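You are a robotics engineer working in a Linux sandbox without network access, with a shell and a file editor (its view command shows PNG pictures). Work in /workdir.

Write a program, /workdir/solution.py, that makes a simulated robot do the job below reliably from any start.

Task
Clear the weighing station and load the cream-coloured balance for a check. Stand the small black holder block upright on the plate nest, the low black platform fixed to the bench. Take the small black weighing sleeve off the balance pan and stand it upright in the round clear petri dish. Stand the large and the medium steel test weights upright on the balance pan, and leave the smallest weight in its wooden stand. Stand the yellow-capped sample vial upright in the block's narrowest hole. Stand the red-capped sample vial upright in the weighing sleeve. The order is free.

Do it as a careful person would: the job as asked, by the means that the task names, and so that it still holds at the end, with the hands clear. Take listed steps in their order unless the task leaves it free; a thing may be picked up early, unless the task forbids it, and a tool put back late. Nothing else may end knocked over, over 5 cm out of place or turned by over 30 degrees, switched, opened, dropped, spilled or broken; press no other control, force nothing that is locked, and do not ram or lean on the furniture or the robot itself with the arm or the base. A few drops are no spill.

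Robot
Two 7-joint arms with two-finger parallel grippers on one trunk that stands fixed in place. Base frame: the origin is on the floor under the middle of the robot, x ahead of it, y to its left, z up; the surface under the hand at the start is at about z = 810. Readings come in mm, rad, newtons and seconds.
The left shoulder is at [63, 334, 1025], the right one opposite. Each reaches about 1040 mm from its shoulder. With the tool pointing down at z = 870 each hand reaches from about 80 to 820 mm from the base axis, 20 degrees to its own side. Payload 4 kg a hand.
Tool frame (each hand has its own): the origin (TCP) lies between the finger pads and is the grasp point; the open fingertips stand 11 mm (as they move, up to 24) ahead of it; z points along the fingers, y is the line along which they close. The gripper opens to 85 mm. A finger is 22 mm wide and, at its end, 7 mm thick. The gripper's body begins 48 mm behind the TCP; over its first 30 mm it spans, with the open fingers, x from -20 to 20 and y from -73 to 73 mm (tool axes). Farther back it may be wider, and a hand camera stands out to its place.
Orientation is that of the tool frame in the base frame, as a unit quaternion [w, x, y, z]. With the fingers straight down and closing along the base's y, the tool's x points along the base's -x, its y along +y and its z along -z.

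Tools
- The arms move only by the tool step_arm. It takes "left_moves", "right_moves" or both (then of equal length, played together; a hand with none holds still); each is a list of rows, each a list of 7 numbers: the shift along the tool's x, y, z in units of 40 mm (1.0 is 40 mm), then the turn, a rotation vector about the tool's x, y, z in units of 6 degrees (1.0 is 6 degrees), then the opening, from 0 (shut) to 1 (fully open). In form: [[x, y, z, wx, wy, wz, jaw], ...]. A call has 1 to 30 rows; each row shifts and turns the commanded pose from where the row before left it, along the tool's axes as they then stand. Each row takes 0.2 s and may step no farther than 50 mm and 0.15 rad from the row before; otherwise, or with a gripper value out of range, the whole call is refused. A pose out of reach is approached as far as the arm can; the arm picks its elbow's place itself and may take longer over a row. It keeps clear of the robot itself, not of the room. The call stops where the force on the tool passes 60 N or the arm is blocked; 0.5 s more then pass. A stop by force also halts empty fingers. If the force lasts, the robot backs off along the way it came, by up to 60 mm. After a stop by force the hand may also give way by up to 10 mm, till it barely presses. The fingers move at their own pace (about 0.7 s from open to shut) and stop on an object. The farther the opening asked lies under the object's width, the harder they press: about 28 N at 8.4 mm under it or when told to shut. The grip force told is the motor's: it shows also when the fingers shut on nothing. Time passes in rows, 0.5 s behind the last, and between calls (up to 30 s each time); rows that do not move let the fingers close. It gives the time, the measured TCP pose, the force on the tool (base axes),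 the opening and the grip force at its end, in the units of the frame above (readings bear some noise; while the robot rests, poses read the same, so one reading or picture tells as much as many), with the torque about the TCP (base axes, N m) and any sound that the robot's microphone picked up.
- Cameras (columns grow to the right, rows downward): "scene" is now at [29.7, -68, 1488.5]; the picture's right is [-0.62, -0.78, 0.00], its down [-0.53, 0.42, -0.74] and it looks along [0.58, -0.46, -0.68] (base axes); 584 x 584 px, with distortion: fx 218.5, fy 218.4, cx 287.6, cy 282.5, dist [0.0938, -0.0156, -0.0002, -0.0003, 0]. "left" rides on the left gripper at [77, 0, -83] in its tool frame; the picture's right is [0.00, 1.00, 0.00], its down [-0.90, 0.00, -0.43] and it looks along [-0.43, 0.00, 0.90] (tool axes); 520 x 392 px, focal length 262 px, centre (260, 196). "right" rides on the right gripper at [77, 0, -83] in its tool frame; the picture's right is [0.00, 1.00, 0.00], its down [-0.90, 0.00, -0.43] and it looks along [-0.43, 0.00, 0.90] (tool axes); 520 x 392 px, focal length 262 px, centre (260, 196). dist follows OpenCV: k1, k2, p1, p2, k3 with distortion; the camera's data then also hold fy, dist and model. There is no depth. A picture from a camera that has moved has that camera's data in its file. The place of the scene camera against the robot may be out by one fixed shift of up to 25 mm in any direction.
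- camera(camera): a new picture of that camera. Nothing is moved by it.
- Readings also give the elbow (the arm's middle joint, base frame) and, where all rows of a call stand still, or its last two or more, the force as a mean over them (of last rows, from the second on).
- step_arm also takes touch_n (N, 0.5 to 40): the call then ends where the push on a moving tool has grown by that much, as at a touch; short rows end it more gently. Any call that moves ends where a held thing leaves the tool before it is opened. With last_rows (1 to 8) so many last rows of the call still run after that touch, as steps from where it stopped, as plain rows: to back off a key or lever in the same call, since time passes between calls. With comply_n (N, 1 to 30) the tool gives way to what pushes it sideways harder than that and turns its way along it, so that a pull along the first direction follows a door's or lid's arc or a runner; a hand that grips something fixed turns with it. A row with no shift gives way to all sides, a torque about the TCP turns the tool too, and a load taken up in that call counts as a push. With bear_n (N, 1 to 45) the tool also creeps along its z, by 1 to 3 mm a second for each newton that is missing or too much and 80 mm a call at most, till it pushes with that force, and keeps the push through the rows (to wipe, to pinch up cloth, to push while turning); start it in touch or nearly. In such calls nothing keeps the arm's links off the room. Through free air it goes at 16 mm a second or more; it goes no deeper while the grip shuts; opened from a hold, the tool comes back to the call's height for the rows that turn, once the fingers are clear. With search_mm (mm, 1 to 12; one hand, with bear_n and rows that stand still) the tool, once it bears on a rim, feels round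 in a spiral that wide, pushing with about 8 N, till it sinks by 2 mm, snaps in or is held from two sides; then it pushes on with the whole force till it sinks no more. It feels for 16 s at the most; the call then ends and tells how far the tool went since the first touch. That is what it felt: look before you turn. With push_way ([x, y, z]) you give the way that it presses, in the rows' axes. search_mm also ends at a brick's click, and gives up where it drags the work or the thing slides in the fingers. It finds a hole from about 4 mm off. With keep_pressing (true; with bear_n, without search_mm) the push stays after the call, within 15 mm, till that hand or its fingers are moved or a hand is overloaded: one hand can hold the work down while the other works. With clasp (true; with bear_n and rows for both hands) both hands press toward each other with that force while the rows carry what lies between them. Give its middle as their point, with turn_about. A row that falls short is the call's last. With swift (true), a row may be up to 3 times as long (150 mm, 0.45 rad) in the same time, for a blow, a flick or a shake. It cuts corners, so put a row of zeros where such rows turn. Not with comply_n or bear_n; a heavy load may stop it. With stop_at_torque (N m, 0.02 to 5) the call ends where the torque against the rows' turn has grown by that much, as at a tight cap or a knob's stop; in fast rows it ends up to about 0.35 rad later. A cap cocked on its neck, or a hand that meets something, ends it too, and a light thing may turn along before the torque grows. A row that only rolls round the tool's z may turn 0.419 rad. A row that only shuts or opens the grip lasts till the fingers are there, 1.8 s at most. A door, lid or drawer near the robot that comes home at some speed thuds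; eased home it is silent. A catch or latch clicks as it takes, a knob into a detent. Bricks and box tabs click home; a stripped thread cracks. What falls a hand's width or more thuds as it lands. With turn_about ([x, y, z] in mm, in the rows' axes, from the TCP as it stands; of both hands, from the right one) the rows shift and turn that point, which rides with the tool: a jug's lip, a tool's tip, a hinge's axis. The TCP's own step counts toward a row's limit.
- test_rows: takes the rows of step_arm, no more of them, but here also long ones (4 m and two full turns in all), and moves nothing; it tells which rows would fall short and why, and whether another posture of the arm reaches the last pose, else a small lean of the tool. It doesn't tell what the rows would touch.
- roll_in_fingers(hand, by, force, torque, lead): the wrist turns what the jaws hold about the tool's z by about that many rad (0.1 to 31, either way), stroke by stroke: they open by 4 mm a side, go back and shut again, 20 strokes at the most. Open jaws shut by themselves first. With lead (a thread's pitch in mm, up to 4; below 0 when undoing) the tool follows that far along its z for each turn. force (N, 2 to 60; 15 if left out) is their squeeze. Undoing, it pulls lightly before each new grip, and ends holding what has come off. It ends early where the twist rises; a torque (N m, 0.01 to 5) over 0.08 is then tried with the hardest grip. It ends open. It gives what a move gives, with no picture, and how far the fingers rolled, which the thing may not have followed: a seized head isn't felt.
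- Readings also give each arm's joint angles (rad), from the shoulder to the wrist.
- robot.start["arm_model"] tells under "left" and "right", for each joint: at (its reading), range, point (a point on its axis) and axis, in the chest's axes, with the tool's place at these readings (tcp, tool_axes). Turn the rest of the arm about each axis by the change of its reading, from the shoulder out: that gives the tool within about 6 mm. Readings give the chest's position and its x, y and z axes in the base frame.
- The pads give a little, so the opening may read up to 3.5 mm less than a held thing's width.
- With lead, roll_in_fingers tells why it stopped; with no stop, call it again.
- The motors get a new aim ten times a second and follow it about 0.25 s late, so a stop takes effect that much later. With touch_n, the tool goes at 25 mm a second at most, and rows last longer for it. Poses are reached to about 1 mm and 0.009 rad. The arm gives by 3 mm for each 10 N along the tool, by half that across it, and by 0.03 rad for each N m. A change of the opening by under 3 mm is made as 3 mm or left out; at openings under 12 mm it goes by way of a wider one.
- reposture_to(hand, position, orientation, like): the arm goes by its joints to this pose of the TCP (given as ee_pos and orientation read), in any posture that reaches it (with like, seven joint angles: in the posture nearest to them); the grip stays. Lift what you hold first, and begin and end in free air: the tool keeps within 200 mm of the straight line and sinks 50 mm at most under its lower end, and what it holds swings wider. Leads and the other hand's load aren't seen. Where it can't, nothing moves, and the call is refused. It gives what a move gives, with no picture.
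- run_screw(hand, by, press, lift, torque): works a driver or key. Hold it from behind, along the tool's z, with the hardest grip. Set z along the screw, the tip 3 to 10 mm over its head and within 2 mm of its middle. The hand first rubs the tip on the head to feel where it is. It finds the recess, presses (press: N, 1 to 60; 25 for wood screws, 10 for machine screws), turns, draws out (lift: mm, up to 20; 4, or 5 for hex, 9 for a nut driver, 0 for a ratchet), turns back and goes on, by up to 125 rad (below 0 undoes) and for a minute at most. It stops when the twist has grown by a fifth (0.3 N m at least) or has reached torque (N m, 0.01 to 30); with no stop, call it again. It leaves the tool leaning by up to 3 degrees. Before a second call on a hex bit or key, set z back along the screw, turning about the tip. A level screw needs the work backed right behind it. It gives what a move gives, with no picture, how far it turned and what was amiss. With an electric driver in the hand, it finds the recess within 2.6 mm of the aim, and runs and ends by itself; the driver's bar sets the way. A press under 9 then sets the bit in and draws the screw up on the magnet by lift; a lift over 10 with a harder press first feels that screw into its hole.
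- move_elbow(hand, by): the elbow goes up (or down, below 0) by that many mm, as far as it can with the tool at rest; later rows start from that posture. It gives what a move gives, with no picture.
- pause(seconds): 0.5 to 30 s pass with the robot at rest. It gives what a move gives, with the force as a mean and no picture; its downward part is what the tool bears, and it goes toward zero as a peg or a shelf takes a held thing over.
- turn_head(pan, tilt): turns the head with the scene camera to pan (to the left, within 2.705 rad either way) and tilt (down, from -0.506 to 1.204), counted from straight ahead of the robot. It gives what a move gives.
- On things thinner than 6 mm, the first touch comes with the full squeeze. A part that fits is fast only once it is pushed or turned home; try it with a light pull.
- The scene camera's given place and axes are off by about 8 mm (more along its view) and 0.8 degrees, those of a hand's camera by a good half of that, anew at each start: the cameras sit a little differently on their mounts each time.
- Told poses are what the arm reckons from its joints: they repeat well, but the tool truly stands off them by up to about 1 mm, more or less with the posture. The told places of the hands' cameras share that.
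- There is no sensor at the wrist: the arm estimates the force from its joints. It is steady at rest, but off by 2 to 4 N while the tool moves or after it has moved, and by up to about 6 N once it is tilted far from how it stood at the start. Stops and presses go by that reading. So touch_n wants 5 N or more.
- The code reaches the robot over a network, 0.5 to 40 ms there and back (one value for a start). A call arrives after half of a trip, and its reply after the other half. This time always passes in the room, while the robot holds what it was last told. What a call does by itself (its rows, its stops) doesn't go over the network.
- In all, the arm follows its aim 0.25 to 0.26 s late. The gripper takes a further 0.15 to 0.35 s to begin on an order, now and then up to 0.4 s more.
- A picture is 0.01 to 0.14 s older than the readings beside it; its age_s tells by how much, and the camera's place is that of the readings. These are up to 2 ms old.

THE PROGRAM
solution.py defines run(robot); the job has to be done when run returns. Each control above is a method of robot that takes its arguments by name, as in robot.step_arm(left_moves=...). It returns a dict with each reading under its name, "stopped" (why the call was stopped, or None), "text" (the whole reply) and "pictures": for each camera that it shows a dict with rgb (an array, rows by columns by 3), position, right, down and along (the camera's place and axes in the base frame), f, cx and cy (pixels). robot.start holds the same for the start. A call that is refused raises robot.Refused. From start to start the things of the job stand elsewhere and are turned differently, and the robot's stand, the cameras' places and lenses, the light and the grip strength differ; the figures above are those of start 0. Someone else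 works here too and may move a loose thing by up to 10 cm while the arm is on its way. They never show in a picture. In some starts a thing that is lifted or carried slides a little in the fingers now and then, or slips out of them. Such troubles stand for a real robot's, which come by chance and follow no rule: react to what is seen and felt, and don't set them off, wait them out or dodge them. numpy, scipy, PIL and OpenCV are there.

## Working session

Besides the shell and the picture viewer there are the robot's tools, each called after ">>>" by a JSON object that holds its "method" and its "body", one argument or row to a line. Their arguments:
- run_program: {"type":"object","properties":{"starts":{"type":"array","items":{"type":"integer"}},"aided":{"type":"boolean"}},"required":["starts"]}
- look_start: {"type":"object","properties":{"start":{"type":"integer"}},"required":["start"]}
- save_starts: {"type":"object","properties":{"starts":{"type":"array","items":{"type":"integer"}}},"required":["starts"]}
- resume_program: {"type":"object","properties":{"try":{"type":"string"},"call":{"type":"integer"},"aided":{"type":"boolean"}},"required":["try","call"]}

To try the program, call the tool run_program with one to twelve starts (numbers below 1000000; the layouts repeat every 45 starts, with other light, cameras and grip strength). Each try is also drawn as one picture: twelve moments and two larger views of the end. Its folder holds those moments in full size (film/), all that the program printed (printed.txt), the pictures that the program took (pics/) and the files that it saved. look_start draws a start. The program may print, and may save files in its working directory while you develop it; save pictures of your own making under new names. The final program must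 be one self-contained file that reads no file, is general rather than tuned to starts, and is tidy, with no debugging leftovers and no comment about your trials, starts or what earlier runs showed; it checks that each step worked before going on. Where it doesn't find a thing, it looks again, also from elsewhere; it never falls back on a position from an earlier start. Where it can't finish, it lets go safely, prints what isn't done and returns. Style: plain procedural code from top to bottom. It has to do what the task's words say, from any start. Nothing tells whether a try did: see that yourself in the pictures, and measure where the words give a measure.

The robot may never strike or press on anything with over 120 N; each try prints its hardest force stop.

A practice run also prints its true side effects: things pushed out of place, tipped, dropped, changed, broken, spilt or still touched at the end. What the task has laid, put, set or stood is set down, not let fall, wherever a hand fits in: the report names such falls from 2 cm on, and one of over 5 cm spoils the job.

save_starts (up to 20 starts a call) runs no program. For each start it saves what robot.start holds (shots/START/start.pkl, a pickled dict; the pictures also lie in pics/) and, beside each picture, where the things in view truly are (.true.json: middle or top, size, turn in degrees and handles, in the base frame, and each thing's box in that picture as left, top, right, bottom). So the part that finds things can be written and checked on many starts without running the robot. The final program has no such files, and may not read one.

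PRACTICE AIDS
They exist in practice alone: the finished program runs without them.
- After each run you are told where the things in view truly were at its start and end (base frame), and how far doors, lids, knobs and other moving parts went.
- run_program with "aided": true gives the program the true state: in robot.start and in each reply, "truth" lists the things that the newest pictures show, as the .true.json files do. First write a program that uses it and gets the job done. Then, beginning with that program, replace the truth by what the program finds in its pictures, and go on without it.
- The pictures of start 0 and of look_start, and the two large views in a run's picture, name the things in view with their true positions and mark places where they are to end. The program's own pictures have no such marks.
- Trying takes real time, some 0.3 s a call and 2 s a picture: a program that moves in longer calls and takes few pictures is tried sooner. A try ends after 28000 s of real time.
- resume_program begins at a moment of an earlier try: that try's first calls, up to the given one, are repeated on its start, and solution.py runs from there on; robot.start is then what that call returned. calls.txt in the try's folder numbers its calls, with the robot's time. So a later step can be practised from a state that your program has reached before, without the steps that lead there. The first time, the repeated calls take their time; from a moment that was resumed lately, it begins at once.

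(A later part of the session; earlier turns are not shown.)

View /tmp/s0_scene.png

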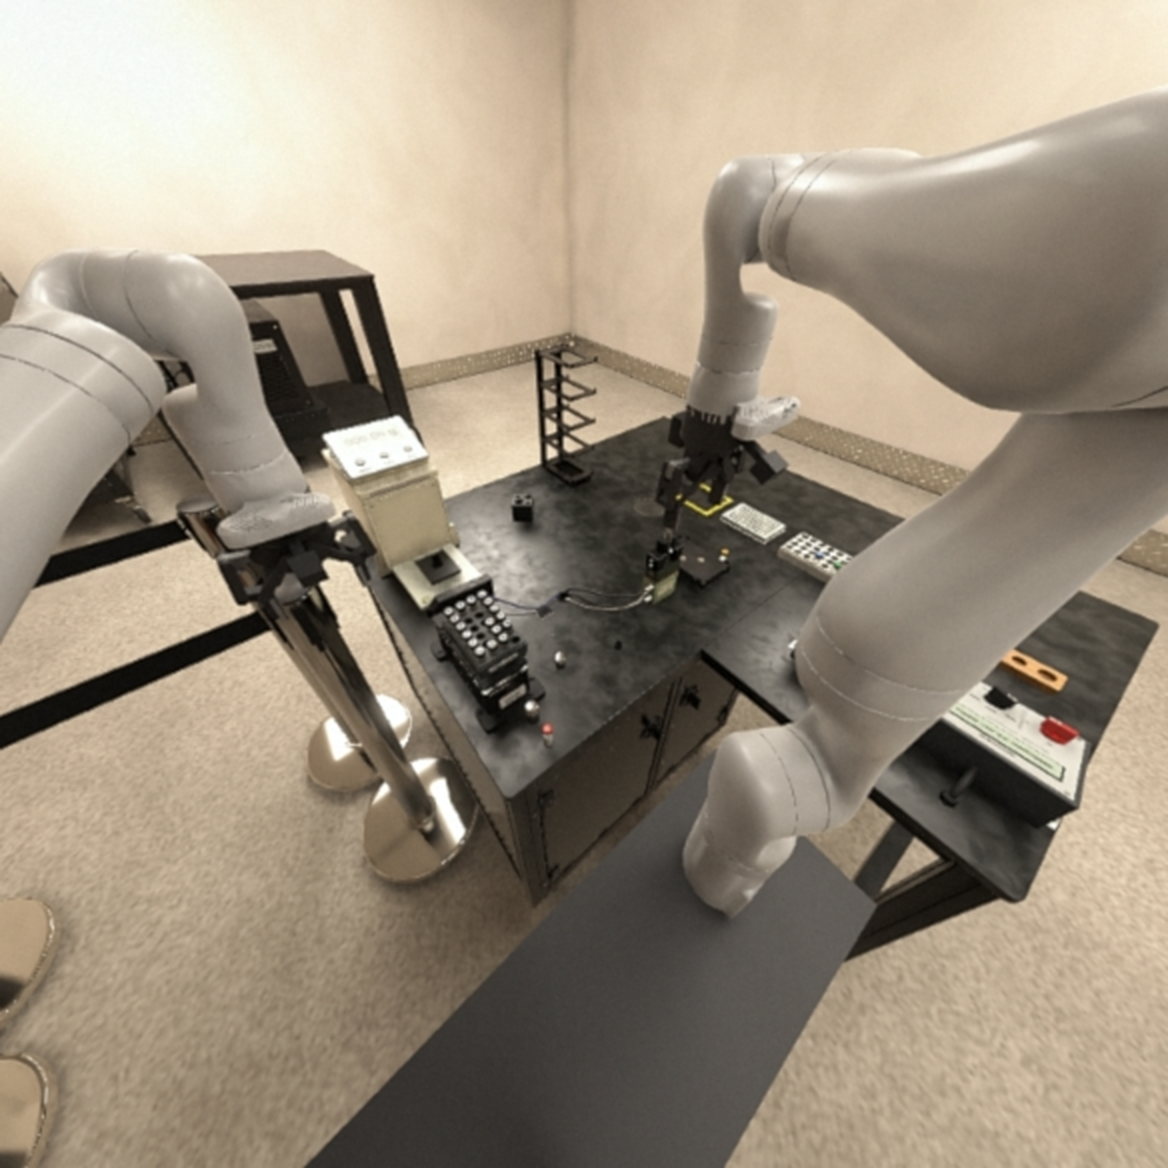

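View /tmp/s0_right.png

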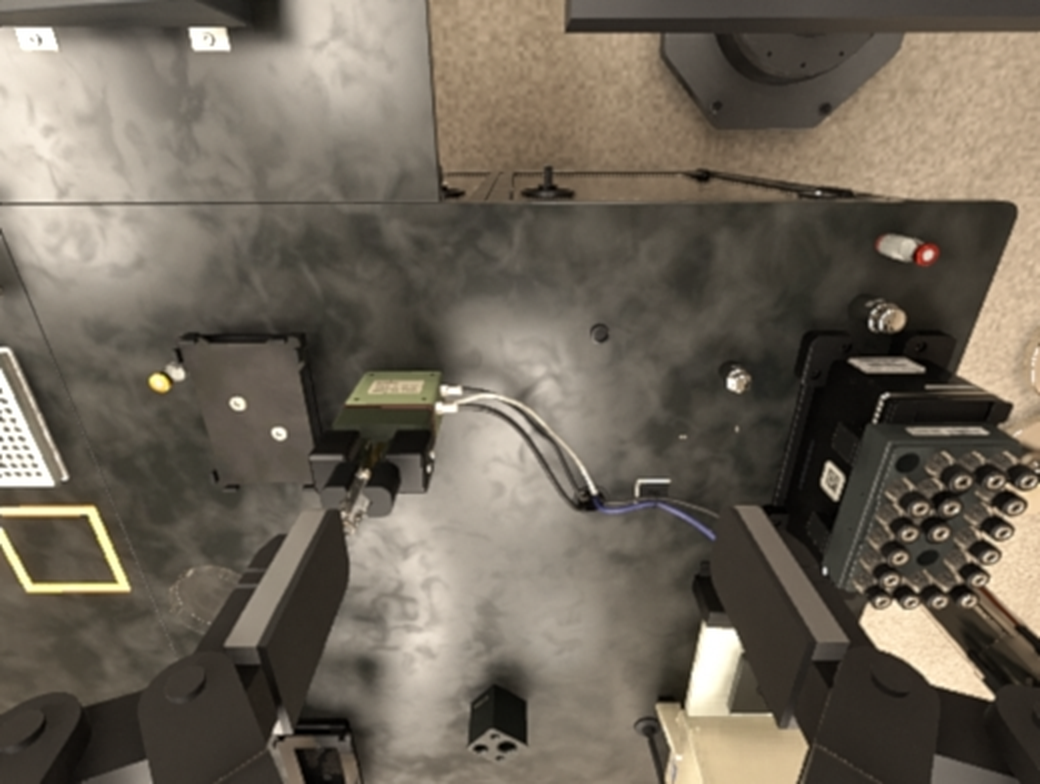

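```bash
cd /workdir; cat > /tmp/tab.py <<'E'
import json,pickle,glob,os
import numpy as np
names=set()
for s in list(range(47))+[90]:
    T={}
    for c in ['scene','right','left']:
        for t in json.load(open(f'shots/{s}/pics/000_{c}.true.json'))['things']:
            p=tuple(t.get('centre',t.get('top')))
            T[(t['name'],p)]=t; names.add(t['name'])
    st=pickle.load(open(f'shots/{s}/start.pkl','rb'))
    def g(n): return ' '.join('%d,%d,%d/%d'%(*k[1],t['yaw']) for k,t in T.items() if k[0]==n)
    print(s,'blk',g('vial holder block'),'| nest',g('plate nest'),'| pan',g('weighing pan'),'| slv',g('weighing sleeve'),'| dish',g('petri dish'),'| w100',g('hundred gram test weight'),'| w50',g('fifty gram test weight'),'| v',g('sample vial'))
print(names)
for s in list(range(47))+[90]:
    st=pickle.load(open(f'shots/{s}/start.pkl','rb'))
    print(s,st['left_ee_pos'],st['left_orientation'],st['right_ee_pos'],st['right_orientation'],st['head pan, tilt'],st['chest position'],st['pictures']['right']['f'],st['pictures']['right']['rgb'].shape,st['pictures']['scene']['f'], st['pictures']['right'].get('dist'))
E
python3 /tmp/tab.py
```

```text
0 blk 845,-528,836/140 | nest 447,-716,839/0 | pan 742,-253,868/0 | slv 742,-253,871/0 | dish 672,-815,814/111 | w100 365,-231,829/-79 | w50 419,-327,825/-111 | v 408,-771,833/-64 316,-227,833/104
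1 blk 791,100,836/8 | nest 786,-226,839/45 | pan 668,310,868/45 | slv 696,325,871/-129 | dish 911,-163,814/33 | w100 418,-69,829/144 | w50 554,46,825/-16 | v 822,-278,833/-4 485,-18,833/-13
2 blk 807,-382,836/94 | nest 446,-716,839/0 | pan 742,-253,868/0 | slv 764,-256,871/-78 | dish 724,-580,814/94 | w100 396,-369,829/-107 | w50 309,-379,825/127 | v 707,-869,833/-20 477,-164,833/-177
3 blk 917,244,836/97 | nest 786,-226,839/45 | pan 668,310,868/45 | slv 668,310,871/45 | dish 986,99,814/3 | w100 602,-107,829/-62 | w50 361,3,825/-155 | v 952,-117,833/-86 677,140,833/-105
4 blk 892,98,836/5 | nest 751,-261,839/45 | pan 633,275,868/45 | slv 633,275,871/45 | dish 746,-145,814/-136 | w100 486,-151,829/106 | w50 429,-35,825/-57 | v 682,-339,833/-152 315,102,833/-140
5 blk 886,135,836/63 | nest 822,-261,839/45 | pan 704,275,868/45 | slv 709,295,871/-173 | dish 913,-5,814/144 | w100 507,5,829/-157 | w50 611,13,825/-85 | v 958,-330,833/-178 428,-65,833/-112
6 blk 534,745,836/-68 | nest 765,447,839/90 | pan 303,742,868/90 | slv 296,728,871/-44 | dish 702,758,814/-87 | w100 567,349,829/-58 | w50 444,434,825/-171 | v 763,654,833/102 418,361,833/56
7 blk 920,200,836/80 | nest 857,-226,839/45 | pan 739,310,868/45 | slv 736,331,871/157 | dish 917,23,814/147 | w100 570,73,829/-95 | w50 601,-142,825/-167 | v 841,-54,833/49 443,-8,833/-83
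8 blk 809,-618,836/-90 | nest 446,-766,839/0 | pan 742,-303,868/0 | slv 766,-324,871/-79 | dish 580,-769,814/-113 | w100 349,-256,829/-101 | w50 361,-202,825/27 | v 697,-765,833/-132 482,-421,833/145
9 blk 634,-365,836/-158 | nest 446,-716,839/0 | pan 742,-253,868/0 | slv 713,-253,871/-26 | dish 505,-810,814/131 | w100 336,-522,829/-106 | w50 506,-350,825/-131 | v 332,-449,833/110
10 blk 764,-190,836/72 | nest 786,-296,839/45 | pan 668,240,868/45 | slv 652,238,871/113 | dish 964,21,814/-57 | w100 533,28,829/174 | w50 344,3,825/-2 | v 773,-97,833/42 526,-214,833/103
11 blk 617,-614,836/177 | nest 396,-716,839/0 | pan 692,-253,868/0 | slv 675,-241,871/75 | dish 707,-759,814/-21 | w100 248,-219,829/-65 | w50 344,-480,825/104 | v 287,-759,833/172 313,-567,833/-110
12 blk 865,170,836/-169 | nest 822,-261,839/45 | pan 704,275,868/45 | slv 689,252,871/-8 | dish 901,-37,814/-16 | w100 426,-12,829/74 | w50 609,-32,825/166 | v 950,-232,833/-159 758,117,833/-33
13 blk 602,-668,836/57 | nest 396,-766,839/0 | pan 692,-303,868/0 | slv 709,-302,871/-147 | dish  | w100 281,-656,829/101 | w50 310,-229,825/-134 | v 288,-832,833/22 455,-357,833/-2
14 blk 767,-371,836/84 | nest 396,-716,839/0 | pan 692,-253,868/0 | slv 701,-234,871/102 | dish 788,-587,814/140 | w100 257,-483,829/152 | w50 276,-352,825/7 | v 616,-844,833/53 353,-372,833/34
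15 blk 893,281,836/30 | nest 822,-190,839/45 | pan 704,346,868/45 | slv 675,342,871/-25 | dish 949,14,814/91 | w100 606,49,829/-80 | w50 397,109,825/-59 | v 759,-246,833/103 535,97,833/177
16 blk 510,749,836/168 | nest 765,397,839/90 | pan 303,692,868/90 | slv 296,715,871/-42 | dish 761,753,814/-84 | w100 545,251,829/48 | w50 382,459,825/127 | v 608,337,833/26 332,341,833/-19
17 blk 384,-343,836/37 | nest 346,-716,839/0 | pan 642,-253,868/0 | slv 664,-275,871/-177 | dish 729,-631,814/-72 | w100 241,-545,829/45 | w50 202,-245,825/-18 | v 643,-793,833/90 267,-331,833/20
18 blk 364,-332,836/-88 | nest 396,-716,839/0 | pan 692,-253,868/0 | slv 699,-239,871/132 | dish 666,-808,814/138 | w100  | w50 414,-413,825/100 | v 261,-262,833/-73
19 blk 764,-425,836/107 | nest 396,-716,839/0 | pan 692,-253,868/0 | slv 661,-245,871/-174 | dish 766,-727,814/-47 | w100 237,-591,829/99 | w50 382,-289,825/-138 | v 391,-881,833/-121 305,-268,833/0
20 blk 501,-593,836/-95 | nest 446,-716,839/0 | pan 742,-253,868/0 | slv 767,-234,871/155 | dish 648,-808,814/26 | w100 580,-494,829/162 | w50 492,-300,825/127 | v 662,-718,833/59 446,-315,833/16
21 blk 896,107,836/-107 | nest 786,-226,839/45 | pan 668,310,868/45 | slv 659,286,871/50 | dish 921,-16,814/41 | w100 330,80,829/-68 | w50 539,123,825/-79 | v 1001,-48,833/29 484,-108,833/-157
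22 blk 776,121,836/-85 | nest 751,-261,839/45 | pan 633,275,868/45 | slv 635,301,871/-27 | dish 882,71,814/-39 | w100 440,-58,829/94 | w50 346,6,825/-74 | v 957,-21,833/153 298,71,833/148
23 blk 682,-378,836/79 | nest 346,-716,839/0 | pan 642,-253,868/0 | slv 629,-242,871/6 | dish 696,-765,814/75 | w100 241,-539,829/-22 | w50 241,-167,825/134 | v 460,-648,833/161 404,-416,833/0
24 blk 446,-311,836/107 | nest 396,-716,839/0 | pan 692,-253,868/0 | slv 721,-246,871/108 | dish 551,-632,814/-143 | w100 300,-494,829/116 | w50 256,-266,825/-29 | v 519,-928,833/-132 452,-367,833/113
25 blk 720,-398,836/-65 | nest 346,-716,839/0 | pan 642,-253,868/0 | slv 660,-263,871/-40 | dish 441,-815,814/83 | w100 198,-489,829/2 | w50 283,-506,825/-38 | v 643,-557,833/63 351,-411,833/-144
26 blk 684,-479,836/-1 | nest 346,-716,839/0 | pan 642,-253,868/0 | slv 627,-249,871/-173 | dish 703,-622,814/96 | w100 234,-250,829/96 | w50 341,-303,825/90 | v 683,-767,833/-162 273,-329,833/-145
27 blk 797,204,836/85 | nest 786,-226,839/45 | pan 668,310,868/45 | slv 644,297,871/91 | dish 877,13,814/-153 | w100 453,-25,829/104 | w50 399,-45,825/-176 | v 974,54,833/-121 588,-208,833/-65
28 blk 818,57,836/103 | nest 822,-190,839/45 | pan 704,346,868/45 | slv 694,318,871/-160 | dish 995,157,814/-166 | w100 357,90,829/-117 | w50 508,-49,825/180 | v 919,50,833/-33 586,-125,833/-2
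29 blk 710,-27,836/127 | nest 715,-509,839/45 | pan 598,27,868/45 | slv 573,10,871/-126 | dish 839,-423,814/-4 | w100 436,-417,829/-126 | w50 397,-203,825/-39 | v 1007,-309,833/-35 510,-391,833/175
30 blk 874,-77,836/31 | nest 822,-261,839/45 | pan 704,275,868/45 | slv 704,275,871/45 | dish 916,58,814/-24 | w100 593,51,829/12 | w50 410,20,825/95 | v 955,-294,833/-125 630,25,833/153
31 blk 900,100,836/-172 | nest 786,-226,839/45 | pan 668,310,868/45 | slv 666,286,871/121 | dish 827,-105,814/92 | w100 656,-241,829/-59 | w50 469,-100,825/88 | v 962,-31,833/60 448,-49,833/134
32 blk 494,-651,836/78 | nest 396,-716,839/0 | pan 692,-253,868/0 | slv 717,-268,871/-116 | dish 736,-760,814/114 | w100 296,-466,829/-142 | w50 354,-513,825/-40 | v 627,-894,833/77 438,-382,833/-112
33 blk 737,-393,836/58 | nest 396,-716,839/0 | pan 692,-253,868/0 | slv 682,-233,871/169 | dish 671,-815,814/-16 | w100 357,-356,829/-10 | w50 256,-474,825/-46 | v 524,-872,833/28 563,-349,833/-90
34 blk 705,1,836/177 | nest 786,-296,839/45 | pan 668,240,868/45 | slv 663,220,871/38 | dish 907,-57,814/121 | w100 579,-32,829/146 | w50 504,-91,825/134 | v 960,-155,833/159 699,78,833/-41
35 blk 877,144,836/15 | nest 751,-261,839/45 | pan 633,275,868/45 | slv 641,279,871/-104 | dish 843,-13,814/-142 | w100 356,-48,829/-28 | w50 300,-16,825/-133 | v 987,-140,833/88 689,49,833/96
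36 blk 615,-475,836/63 | nest 396,-716,839/0 | pan 692,-253,868/0 | slv 669,-270,871/102 | dish 604,-729,814/22 | w100 291,-216,829/-14 | w50 446,-318,825/73 | v 591,-950,833/48 329,-504,833/-98
37 blk 428,-317,836/45 | nest 396,-716,839/0 | pan 692,-253,868/0 | slv 722,-272,871/88 | dish 760,-562,814/-159 | w100 416,-413,829/-117 | w50 263,-501,825/-150 | v 534,-954,833/111 318,-149,833/154
38 blk 611,763,836/-135 | nest 765,397,839/90 | pan 303,692,868/90 | slv 323,714,871/-35 | dish 865,513,814/118 | w100 307,251,829/142 | w50 550,293,825/-168 | v 861,612,833/-103 381,426,833/0
39 blk 783,-199,836/-54 | nest 786,-296,839/45 | pan 668,240,868/45 | slv 667,228,871/-80 | dish 1005,-154,814/167 | w100 486,-15,829/131 | w50 547,-16,825/103 | v 1096,-234,833/-5 469,-80,833/-45
40 blk 742,91,836/-163 | nest 786,-226,839/45 | pan 668,310,868/45 | slv 658,319,871/111 | dish 921,112,814/-83 | w100 489,-137,829/79 | w50 363,58,825/-163 | v 698,-253,833/-141 579,-149,833/-92
41 blk 733,233,836/-52 | nest 786,-226,839/45 | pan 668,310,868/45 | slv 661,332,871/110 | dish 862,-130,814/6 | w100 503,-127,829/-35 | w50 674,74,825/-91 | v 821,-326,833/-167 316,97,833/-120
42 blk 671,162,836/50 | nest 786,-226,839/45 | pan 668,310,868/45 | slv 676,327,871/117 | dish  | w100 416,35,829/47 | w50 348,11,825/71 | v 1030,-14,833/104 537,223,833/-139
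43 blk 777,-467,836/-99 | nest 396,-716,839/0 | pan 692,-253,868/0 | slv 672,-274,871/94 | dish 621,-646,814/-162 | w100  | w50 283,-337,825/-81 | v 628,-826,833/-24 456,-144,833/67
44 blk 534,105,836/38 | nest 786,-226,839/45 | pan 668,310,868/45 | slv 671,296,871/-176 | dish 964,160,814/-139 | w100 657,-202,829/-160 | w50 592,-124,825/94 | v 820,-324,833/117 455,-84,833/-52
45 blk 845,-528,836/140 | nest 446,-716,839/0 | pan 742,-253,868/0 | slv 742,-253,871/0 | dish 672,-815,814/111 | w100 365,-231,829/-79 | w50 419,-327,825/-111 | v 408,-771,833/-64 316,-227,833/104
46 blk 791,100,836/8 | nest 786,-226,839/45 | pan 668,310,868/45 | slv 696,325,871/-129 | dish 911,-163,814/33 | w100 418,-69,829/144 | w50 554,46,825/-16 | v 822,-278,833/-4 485,-18,833/-13
90 blk 845,-528,836/140 | nest 447,-716,839/0 | pan 742,-253,868/0 | slv 742,-253,871/0 | dish 672,-815,814/111 | w100 365,-231,829/-79 | w50 419,-327,825/-111 | v 408,-771,833/-64 316,-227,833/104
{'weighing pan', 'fifty gram test weight', 'holder block narrow hole', 'front clamp jaw', 'clamp sensor lead', 'sample vial', 'vial cap', 'hundred gram test weight', 'petri dish', 'air hose', 'plate nest', 'rear clamp jaw', 'vial holder block', 'weighing sleeve', 'vial clamp module', 'glass vial'}
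0 [540.9, -53.0, 1075.9] [0.0, 0.0, 1.0, 0.0] [329.0, -501.2, 1128.8] [0.0, 0.0, 1.0, 0.0] [-0.67, 0.742] [-0.1, 0.1, 1024.7] 261.6 (392, 520, 3) 218.5 None
1 [467.2, 277.8, 1088.7] [-0.001, 0.0, 1.0, 0.001] [432.5, -155.9, 1126.4] [0.001, 0.001, 1.0, 0.001] [-0.087, 0.695] [0.2, 0.0, 1024.7] 261.6 (392, 520, 3) 211.7 None
2 [451.2, -87.5, 1043.7] [0.0, 0.0, 1.0, 0.0] [394.5, -471.9, 1166.8] [0.0, 0.0, 1.0, 0.0] [-0.642, 0.817] [-0.1, 0.0, 1024.8] 261.6 (392, 520, 3) 221.3 None
3 [418.2, 191.5, 1137.9] [0.0, 0.0, 1.0, 0.0] [427.0, -170.1, 1124.2] [0.001, 0.0, 1.0, 0.001] [0.131, 0.778] [0.1, -0.0, 1024.8] 261.6 (392, 520, 3) 242.3 None
4 [427.4, 171.0, 1069.7] [0.0, 0.0, 1.0, 0.0] [420.4, -184.7, 1149.1] [-0.002, -0.001, 1.0, 0.0] [0.065, 0.986] [-0.0, 0.0, 1024.8] 261.6 (392, 520, 3) 212.9 None
5 [393.1, 238.7, 1167.0] [0.0, 0.0, 1.0, 0.0] [346.6, -146.0, 1167.3] [-0.001, 0.001, 1.0, 0.0] [-0.044, 0.677] [0.0, 0.0, 1024.9] 261.6 (392, 520, 3) 212.2 None
6 [379.6, 498.8, 1145.8] [0.0, 0.0, 1.0, 0.0] [372.2, 52.6, 1043.7] [-0.001, 0.001, 1.0, 0.0] [0.82, 0.89] [0.1, 0.1, 1024.9] 261.6 (392, 520, 3) 285.4 None
7 [477.7, 259.9, 1087.7] [0.001, -0.001, 1.0, 0.0] [438.2, -140.0, 1114.6] [0.0, 0.001, 1.0, 0.0] [0.066, 0.688] [0.1, 0.1, 1024.8] 261.6 (392, 520, 3) 247.5 None
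8 [458.9, -28.5, 1141.6] [0.0, 0.0, 1.0, 0.001] [420.5, -465.6, 1129.7] [0.002, 0.001, 1.0, -0.001] [-0.771, 0.899] [-0.0, -0.1, 1024.9] 261.6 (392, 520, 3) 211.9 None
9 [541.3, -49.0, 1077.6] [0.0, 0.0, 1.0, -0.001] [422.5, -449.4, 1081.8] [0.0, 0.0, 1.0, 0.0] [-0.71, 0.878] [-0.1, 0.0, 1024.9] 261.6 (392, 520, 3) 247.9 None
10 [434.2, 151.6, 1109.9] [0.0, 0.0, 1.0, 0.0] [304.8, -578.3, 1115.2] [0.0, 0.0, 1.0, 0.0] [-0.091, 0.826] [-0.0, 0.0, 1024.8] 261.6 (392, 520, 3) 279.0 None
11 [374.5, -41.9, 1043.6] [-0.001, -0.001, 1.0, 0.0] [337.4, -476.2, 1142.3] [0.0, 0.0, 1.0, 0.0] [-0.805, 0.826] [0.0, 0.0, 1024.9] 261.6 (392, 520, 3) 268.8 None
12 [421.6, 182.2, 1121.5] [0.0, 0.003, 1.0, 0.001] [433.3, -152.9, 1128.5] [0.0, 0.0, 1.0, 0.0] [-0.101, 0.866] [-0.0, -0.0, 1024.9] 261.6 (392, 520, 3) 229.1 None
13 [370.8, -63.0, 1158.8] [0.0, 0.0, 1.0, 0.0] [361.3, -521.9, 1099.2] [0.0, 0.0, 1.0, 0.0] [-0.709, 0.744] [0.2, -0.1, 1024.9] 261.6 (392, 520, 3) 205.4 None
14 [459.5, -10.7, 1175.0] [0.001, 0.0, 1.0, -0.001] [350.8, -502.9, 1066.3] [0.0, -0.002, 1.0, 0.0] [-0.836, 0.766] [-0.1, -0.1, 1024.6] 261.6 (392, 520, 3) 213.9 None
15 [364.3, 281.1, 1161.1] [0.001, 0.0, 1.0, -0.001] [364.4, -96.7, 1170.1] [0.001, 0.0, 1.0, 0.0] [-0.021, 0.771] [0.1, -0.2, 1024.8] 261.6 (392, 520, 3) 206.9 None
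16 [352.2, 491.2, 1076.5] [0.0, -0.001, 1.0, 0.0] [374.1, 37.2, 1110.1] [0.0, -0.001, 1.0, 0.0] [0.689, 0.653] [-0.1, -0.1, 1024.8] 261.6 (392, 520, 3) 246.7 None
17 [374.8, -34.9, 1109.9] [0.0, 0.0, 1.0, 0.0] [408.4, -519.5, 1112.9] [0.0, 0.0, 1.0, -0.001] [-0.719, 0.901] [-0.1, -0.2, 1024.6] 261.6 (392, 520, 3) 270.2 None
18 [542.9, -25.3, 1091.2] [0.0, 0.0, 1.0, 0.0] [484.2, -501.0, 1084.5] [0.0, 0.001, 1.0, 0.001] [-0.682, 0.773] [-0.0, 0.2, 1024.6] 261.6 (392, 520, 3) 207.1 None
19 [370.7, -63.7, 1150.9] [0.0, 0.0, 1.0, 0.0] [418.5, -565.3, 1079.3] [0.0, 0.0, 1.0, 0.0] [-0.707, 0.757] [-0.0, -0.0, 1024.9] 261.6 (392, 520, 3) 229.5 None
20 [373.7, -47.6, 1095.7] [0.001, 0.0, 1.0, -0.001] [376.3, -501.6, 1140.3] [0.0, 0.0, 1.0, 0.0] [-0.688, 0.958] [0.0, 0.0, 1025.1] 261.6 (392, 520, 3) 208.5 None
21 [416.5, 194.4, 1081.0] [0.001, 0.0, 1.0, 0.0] [359.7, -110.4, 1163.6] [0.001, 0.0, 1.0, 0.001] [0.01, 0.916] [-0.0, -0.1, 1024.8] 261.6 (392, 520, 3) 284.7 None
22 [394.0, 237.5, 1139.5] [0.0, 0.0, 1.0, -0.001] [368.2, -76.7, 1168.6] [0.0, 0.0, 1.0, 0.0] [0.101, 0.862] [-0.1, 0.2, 1024.6] 261.6 (392, 520, 3) 228.4 None
23 [373.0, -48.2, 1094.7] [0.0, 0.0, 1.0, 0.0] [401.7, -481.2, 1096.1] [0.0, 0.0, 1.0, 0.001] [-0.745, 0.859] [-0.1, -0.0, 1024.7] 261.6 (392, 520, 3) 286.1 None
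24 [458.4, -34.8, 1174.1] [0.0, 0.0, 1.0, 0.0] [317.3, -440.4, 1131.4] [0.0, -0.002, 1.0, 0.004] [-0.78, 0.869] [-0.1, -0.0, 1025.0] 261.6 (392, 520, 3) 268.5 None
25 [374.1, -40.6, 1118.9] [0.0, 0.0, 1.0, 0.0] [446.8, -473.3, 1106.0] [0.0, 0.001, 1.0, 0.0] [-0.747, 0.768] [-0.0, 0.0, 1024.7] 261.6 (392, 520, 3) 238.3 None
26 [540.0, -60.7, 1068.4] [0.0, 0.0, 1.0, 0.0] [425.7, -579.1, 1099.2] [0.001, 0.002, 1.0, 0.0] [-0.665, 0.92] [0.0, 0.1, 1024.9] 261.6 (392, 520, 3) 245.3 None
27 [412.6, 204.4, 1111.0] [0.001, 0.0, 1.0, 0.0] [439.0, -138.1, 1141.6] [0.0, 0.0, 1.0, -0.001] [0.024, 0.876] [-0.2, 0.1, 1024.8] 261.6 (392, 520, 3) 246.5 None
28 [377.1, 264.6, 1171.0] [0.002, 0.002, 1.0, 0.001] [438.0, -139.9, 1134.8] [0.0, 0.0, 1.0, 0.0] [-0.066, 0.899] [0.0, 0.0, 1024.8] 261.6 (392, 520, 3) 211.9 None
29 [453.7, 77.0, 1119.8] [0.001, 0.0, 1.0, -0.001] [475.7, -365.2, 1097.9] [0.0, 0.0, 1.0, 0.0] [-0.18, 0.742] [-0.1, 0.1, 1024.7] 261.6 (392, 520, 3) 208.0 None
30 [416.9, 194.4, 1098.4] [0.0, 0.001, 1.0, 0.0] [424.8, -175.7, 1155.8] [0.0, 0.0, 1.0, 0.0] [0.024, 0.941] [-0.1, -0.2, 1024.6] 261.6 (392, 520, 3) 249.3 None
31 [414.2, 199.1, 1125.5] [0.0, 0.0, 1.0, 0.0] [440.9, -129.8, 1130.9] [0.001, 0.0, 1.0, 0.0] [-0.037, 0.815] [-0.1, 0.1, 1024.9] 261.6 (392, 520, 3) 248.4 None
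32 [458.5, -35.0, 1161.9] [0.0, 0.0, 1.0, 0.0] [393.0, -460.4, 1169.5] [0.001, 0.0, 1.0, 0.0] [-0.731, 0.815] [0.0, 0.2, 1024.7] 261.6 (392, 520, 3) 285.9 None
33 [457.8, -45.3, 1142.8] [0.001, 0.0, 1.0, 0.0] [423.3, -462.8, 1091.6] [0.001, 0.0, 1.0, 0.0] [-0.707, 0.949] [-0.1, 0.0, 1025.0] 261.6 (392, 520, 3) 213.4 None
34 [410.2, 209.2, 1131.2] [0.001, -0.002, 1.0, -0.001] [437.5, -141.1, 1075.9] [0.001, -0.001, 1.0, 0.0] [0.061, 0.792] [-0.1, -0.2, 1024.8] 261.6 (392, 520, 3) 281.9 None
35 [344.9, 150.8, 1163.1] [0.0, 0.0, 1.0, 0.0] [431.0, -160.4, 1124.3] [0.0, 0.0, 1.0, 0.0] [-0.073, 0.834] [-0.0, 0.1, 1024.8] 261.6 (392, 520, 3) 276.3 None
36 [456.9, -55.4, 1169.2] [0.001, -0.001, 1.0, 0.0] [480.0, -525.0, 1069.9] [0.0, 0.001, 1.0, -0.001] [-0.599, 0.866] [-0.1, 0.0, 1024.8] 261.6 (392, 520, 3) 287.0 None
37 [374.1, -37.0, 1043.8] [0.0, 0.0, 1.0, 0.0] [376.9, -471.8, 1173.7] [0.0, 0.0, 1.0, 0.0] [-0.714, 0.935] [-0.2, -0.2, 1024.7] 261.6 (392, 520, 3) 256.4 None
38 [403.3, 464.4, 1120.4] [0.0, -0.001, 1.0, 0.0] [376.4, 14.8, 1072.8] [0.001, 0.0, 1.0, 0.001] [0.775, 0.913] [-0.0, -0.1, 1025.0] 261.6 (392, 520, 3) 293.2 None
39 [423.2, 180.8, 1073.9] [0.0, 0.001, 1.0, 0.0] [406.4, -215.4, 1088.2] [0.0, 0.001, 1.0, 0.0] [0.049, 0.668] [-0.1, -0.1, 1024.8] 261.6 (392, 520, 3) 256.1 None
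40 [397.2, 232.2, 1132.3] [0.001, 0.0, 1.0, -0.001] [445.2, -114.6, 1085.6] [0.001, 0.0, 1.0, 0.0] [-0.003, 0.771] [-0.1, 0.1, 1024.6] 261.6 (392, 520, 3) 227.4 None
41 [479.0, 256.0, 1072.6] [0.0, 0.0, 1.0, 0.0] [442.4, -125.9, 1129.8] [0.0, 0.001, 1.0, 0.0] [0.028, 0.965] [0.0, 0.1, 1024.6] 261.6 (392, 520, 3) 223.0 None
42 [459.7, 290.1, 1096.2] [0.001, 0.0, 1.0, -0.001] [438.8, -137.1, 1089.9] [0.001, 0.0, 1.0, -0.001] [0.124, 1.0] [-0.2, 0.1, 1024.9] 261.6 (392, 520, 3) 233.3 None
43 [456.9, -49.9, 1158.3] [0.0, 0.0, 1.0, 0.0] [405.7, -478.1, 1154.6] [0.001, 0.0, 1.0, 0.0] [-0.653, 0.949] [0.1, -0.0, 1024.8] 261.6 (392, 520, 3) 229.0 None
44 [396.9, 231.7, 1109.8] [0.001, 0.0, 1.0, 0.0] [413.3, -201.3, 1085.0] [0.0, 0.0, 1.0, 0.0] [0.009, 0.857] [0.1, 0.1, 1024.7] 261.6 (392, 520, 3) 226.2 None
45 [458.6, -36.1, 1173.1] [0.0, 0.0, 1.0, 0.0] [374.8, -510.3, 1154.7] [0.0, 0.0, 1.0, 0.0] [-0.653, 0.817] [-0.0, -0.1, 1024.8] 261.6 (392, 520, 3) 279.4 None
46 [467.6, 275.9, 1078.9] [0.0, 0.0, 1.0, 0.0] [432.6, -156.5, 1104.6] [0.001, 0.001, 1.0, 0.0] [0.131, 0.876] [-0.0, -0.0, 1024.8] 261.6 (392, 520, 3) 212.9 None
90 [450.6, -87.8, 1043.3] [0.0, 0.0, 1.0, 0.0] [356.3, -410.4, 1164.9] [0.0, 0.0, 1.0, 0.0] [-0.614, 0.819] [0.1, -0.1, 1024.8] 261.6 (392, 520, 3) 216.3 None
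```

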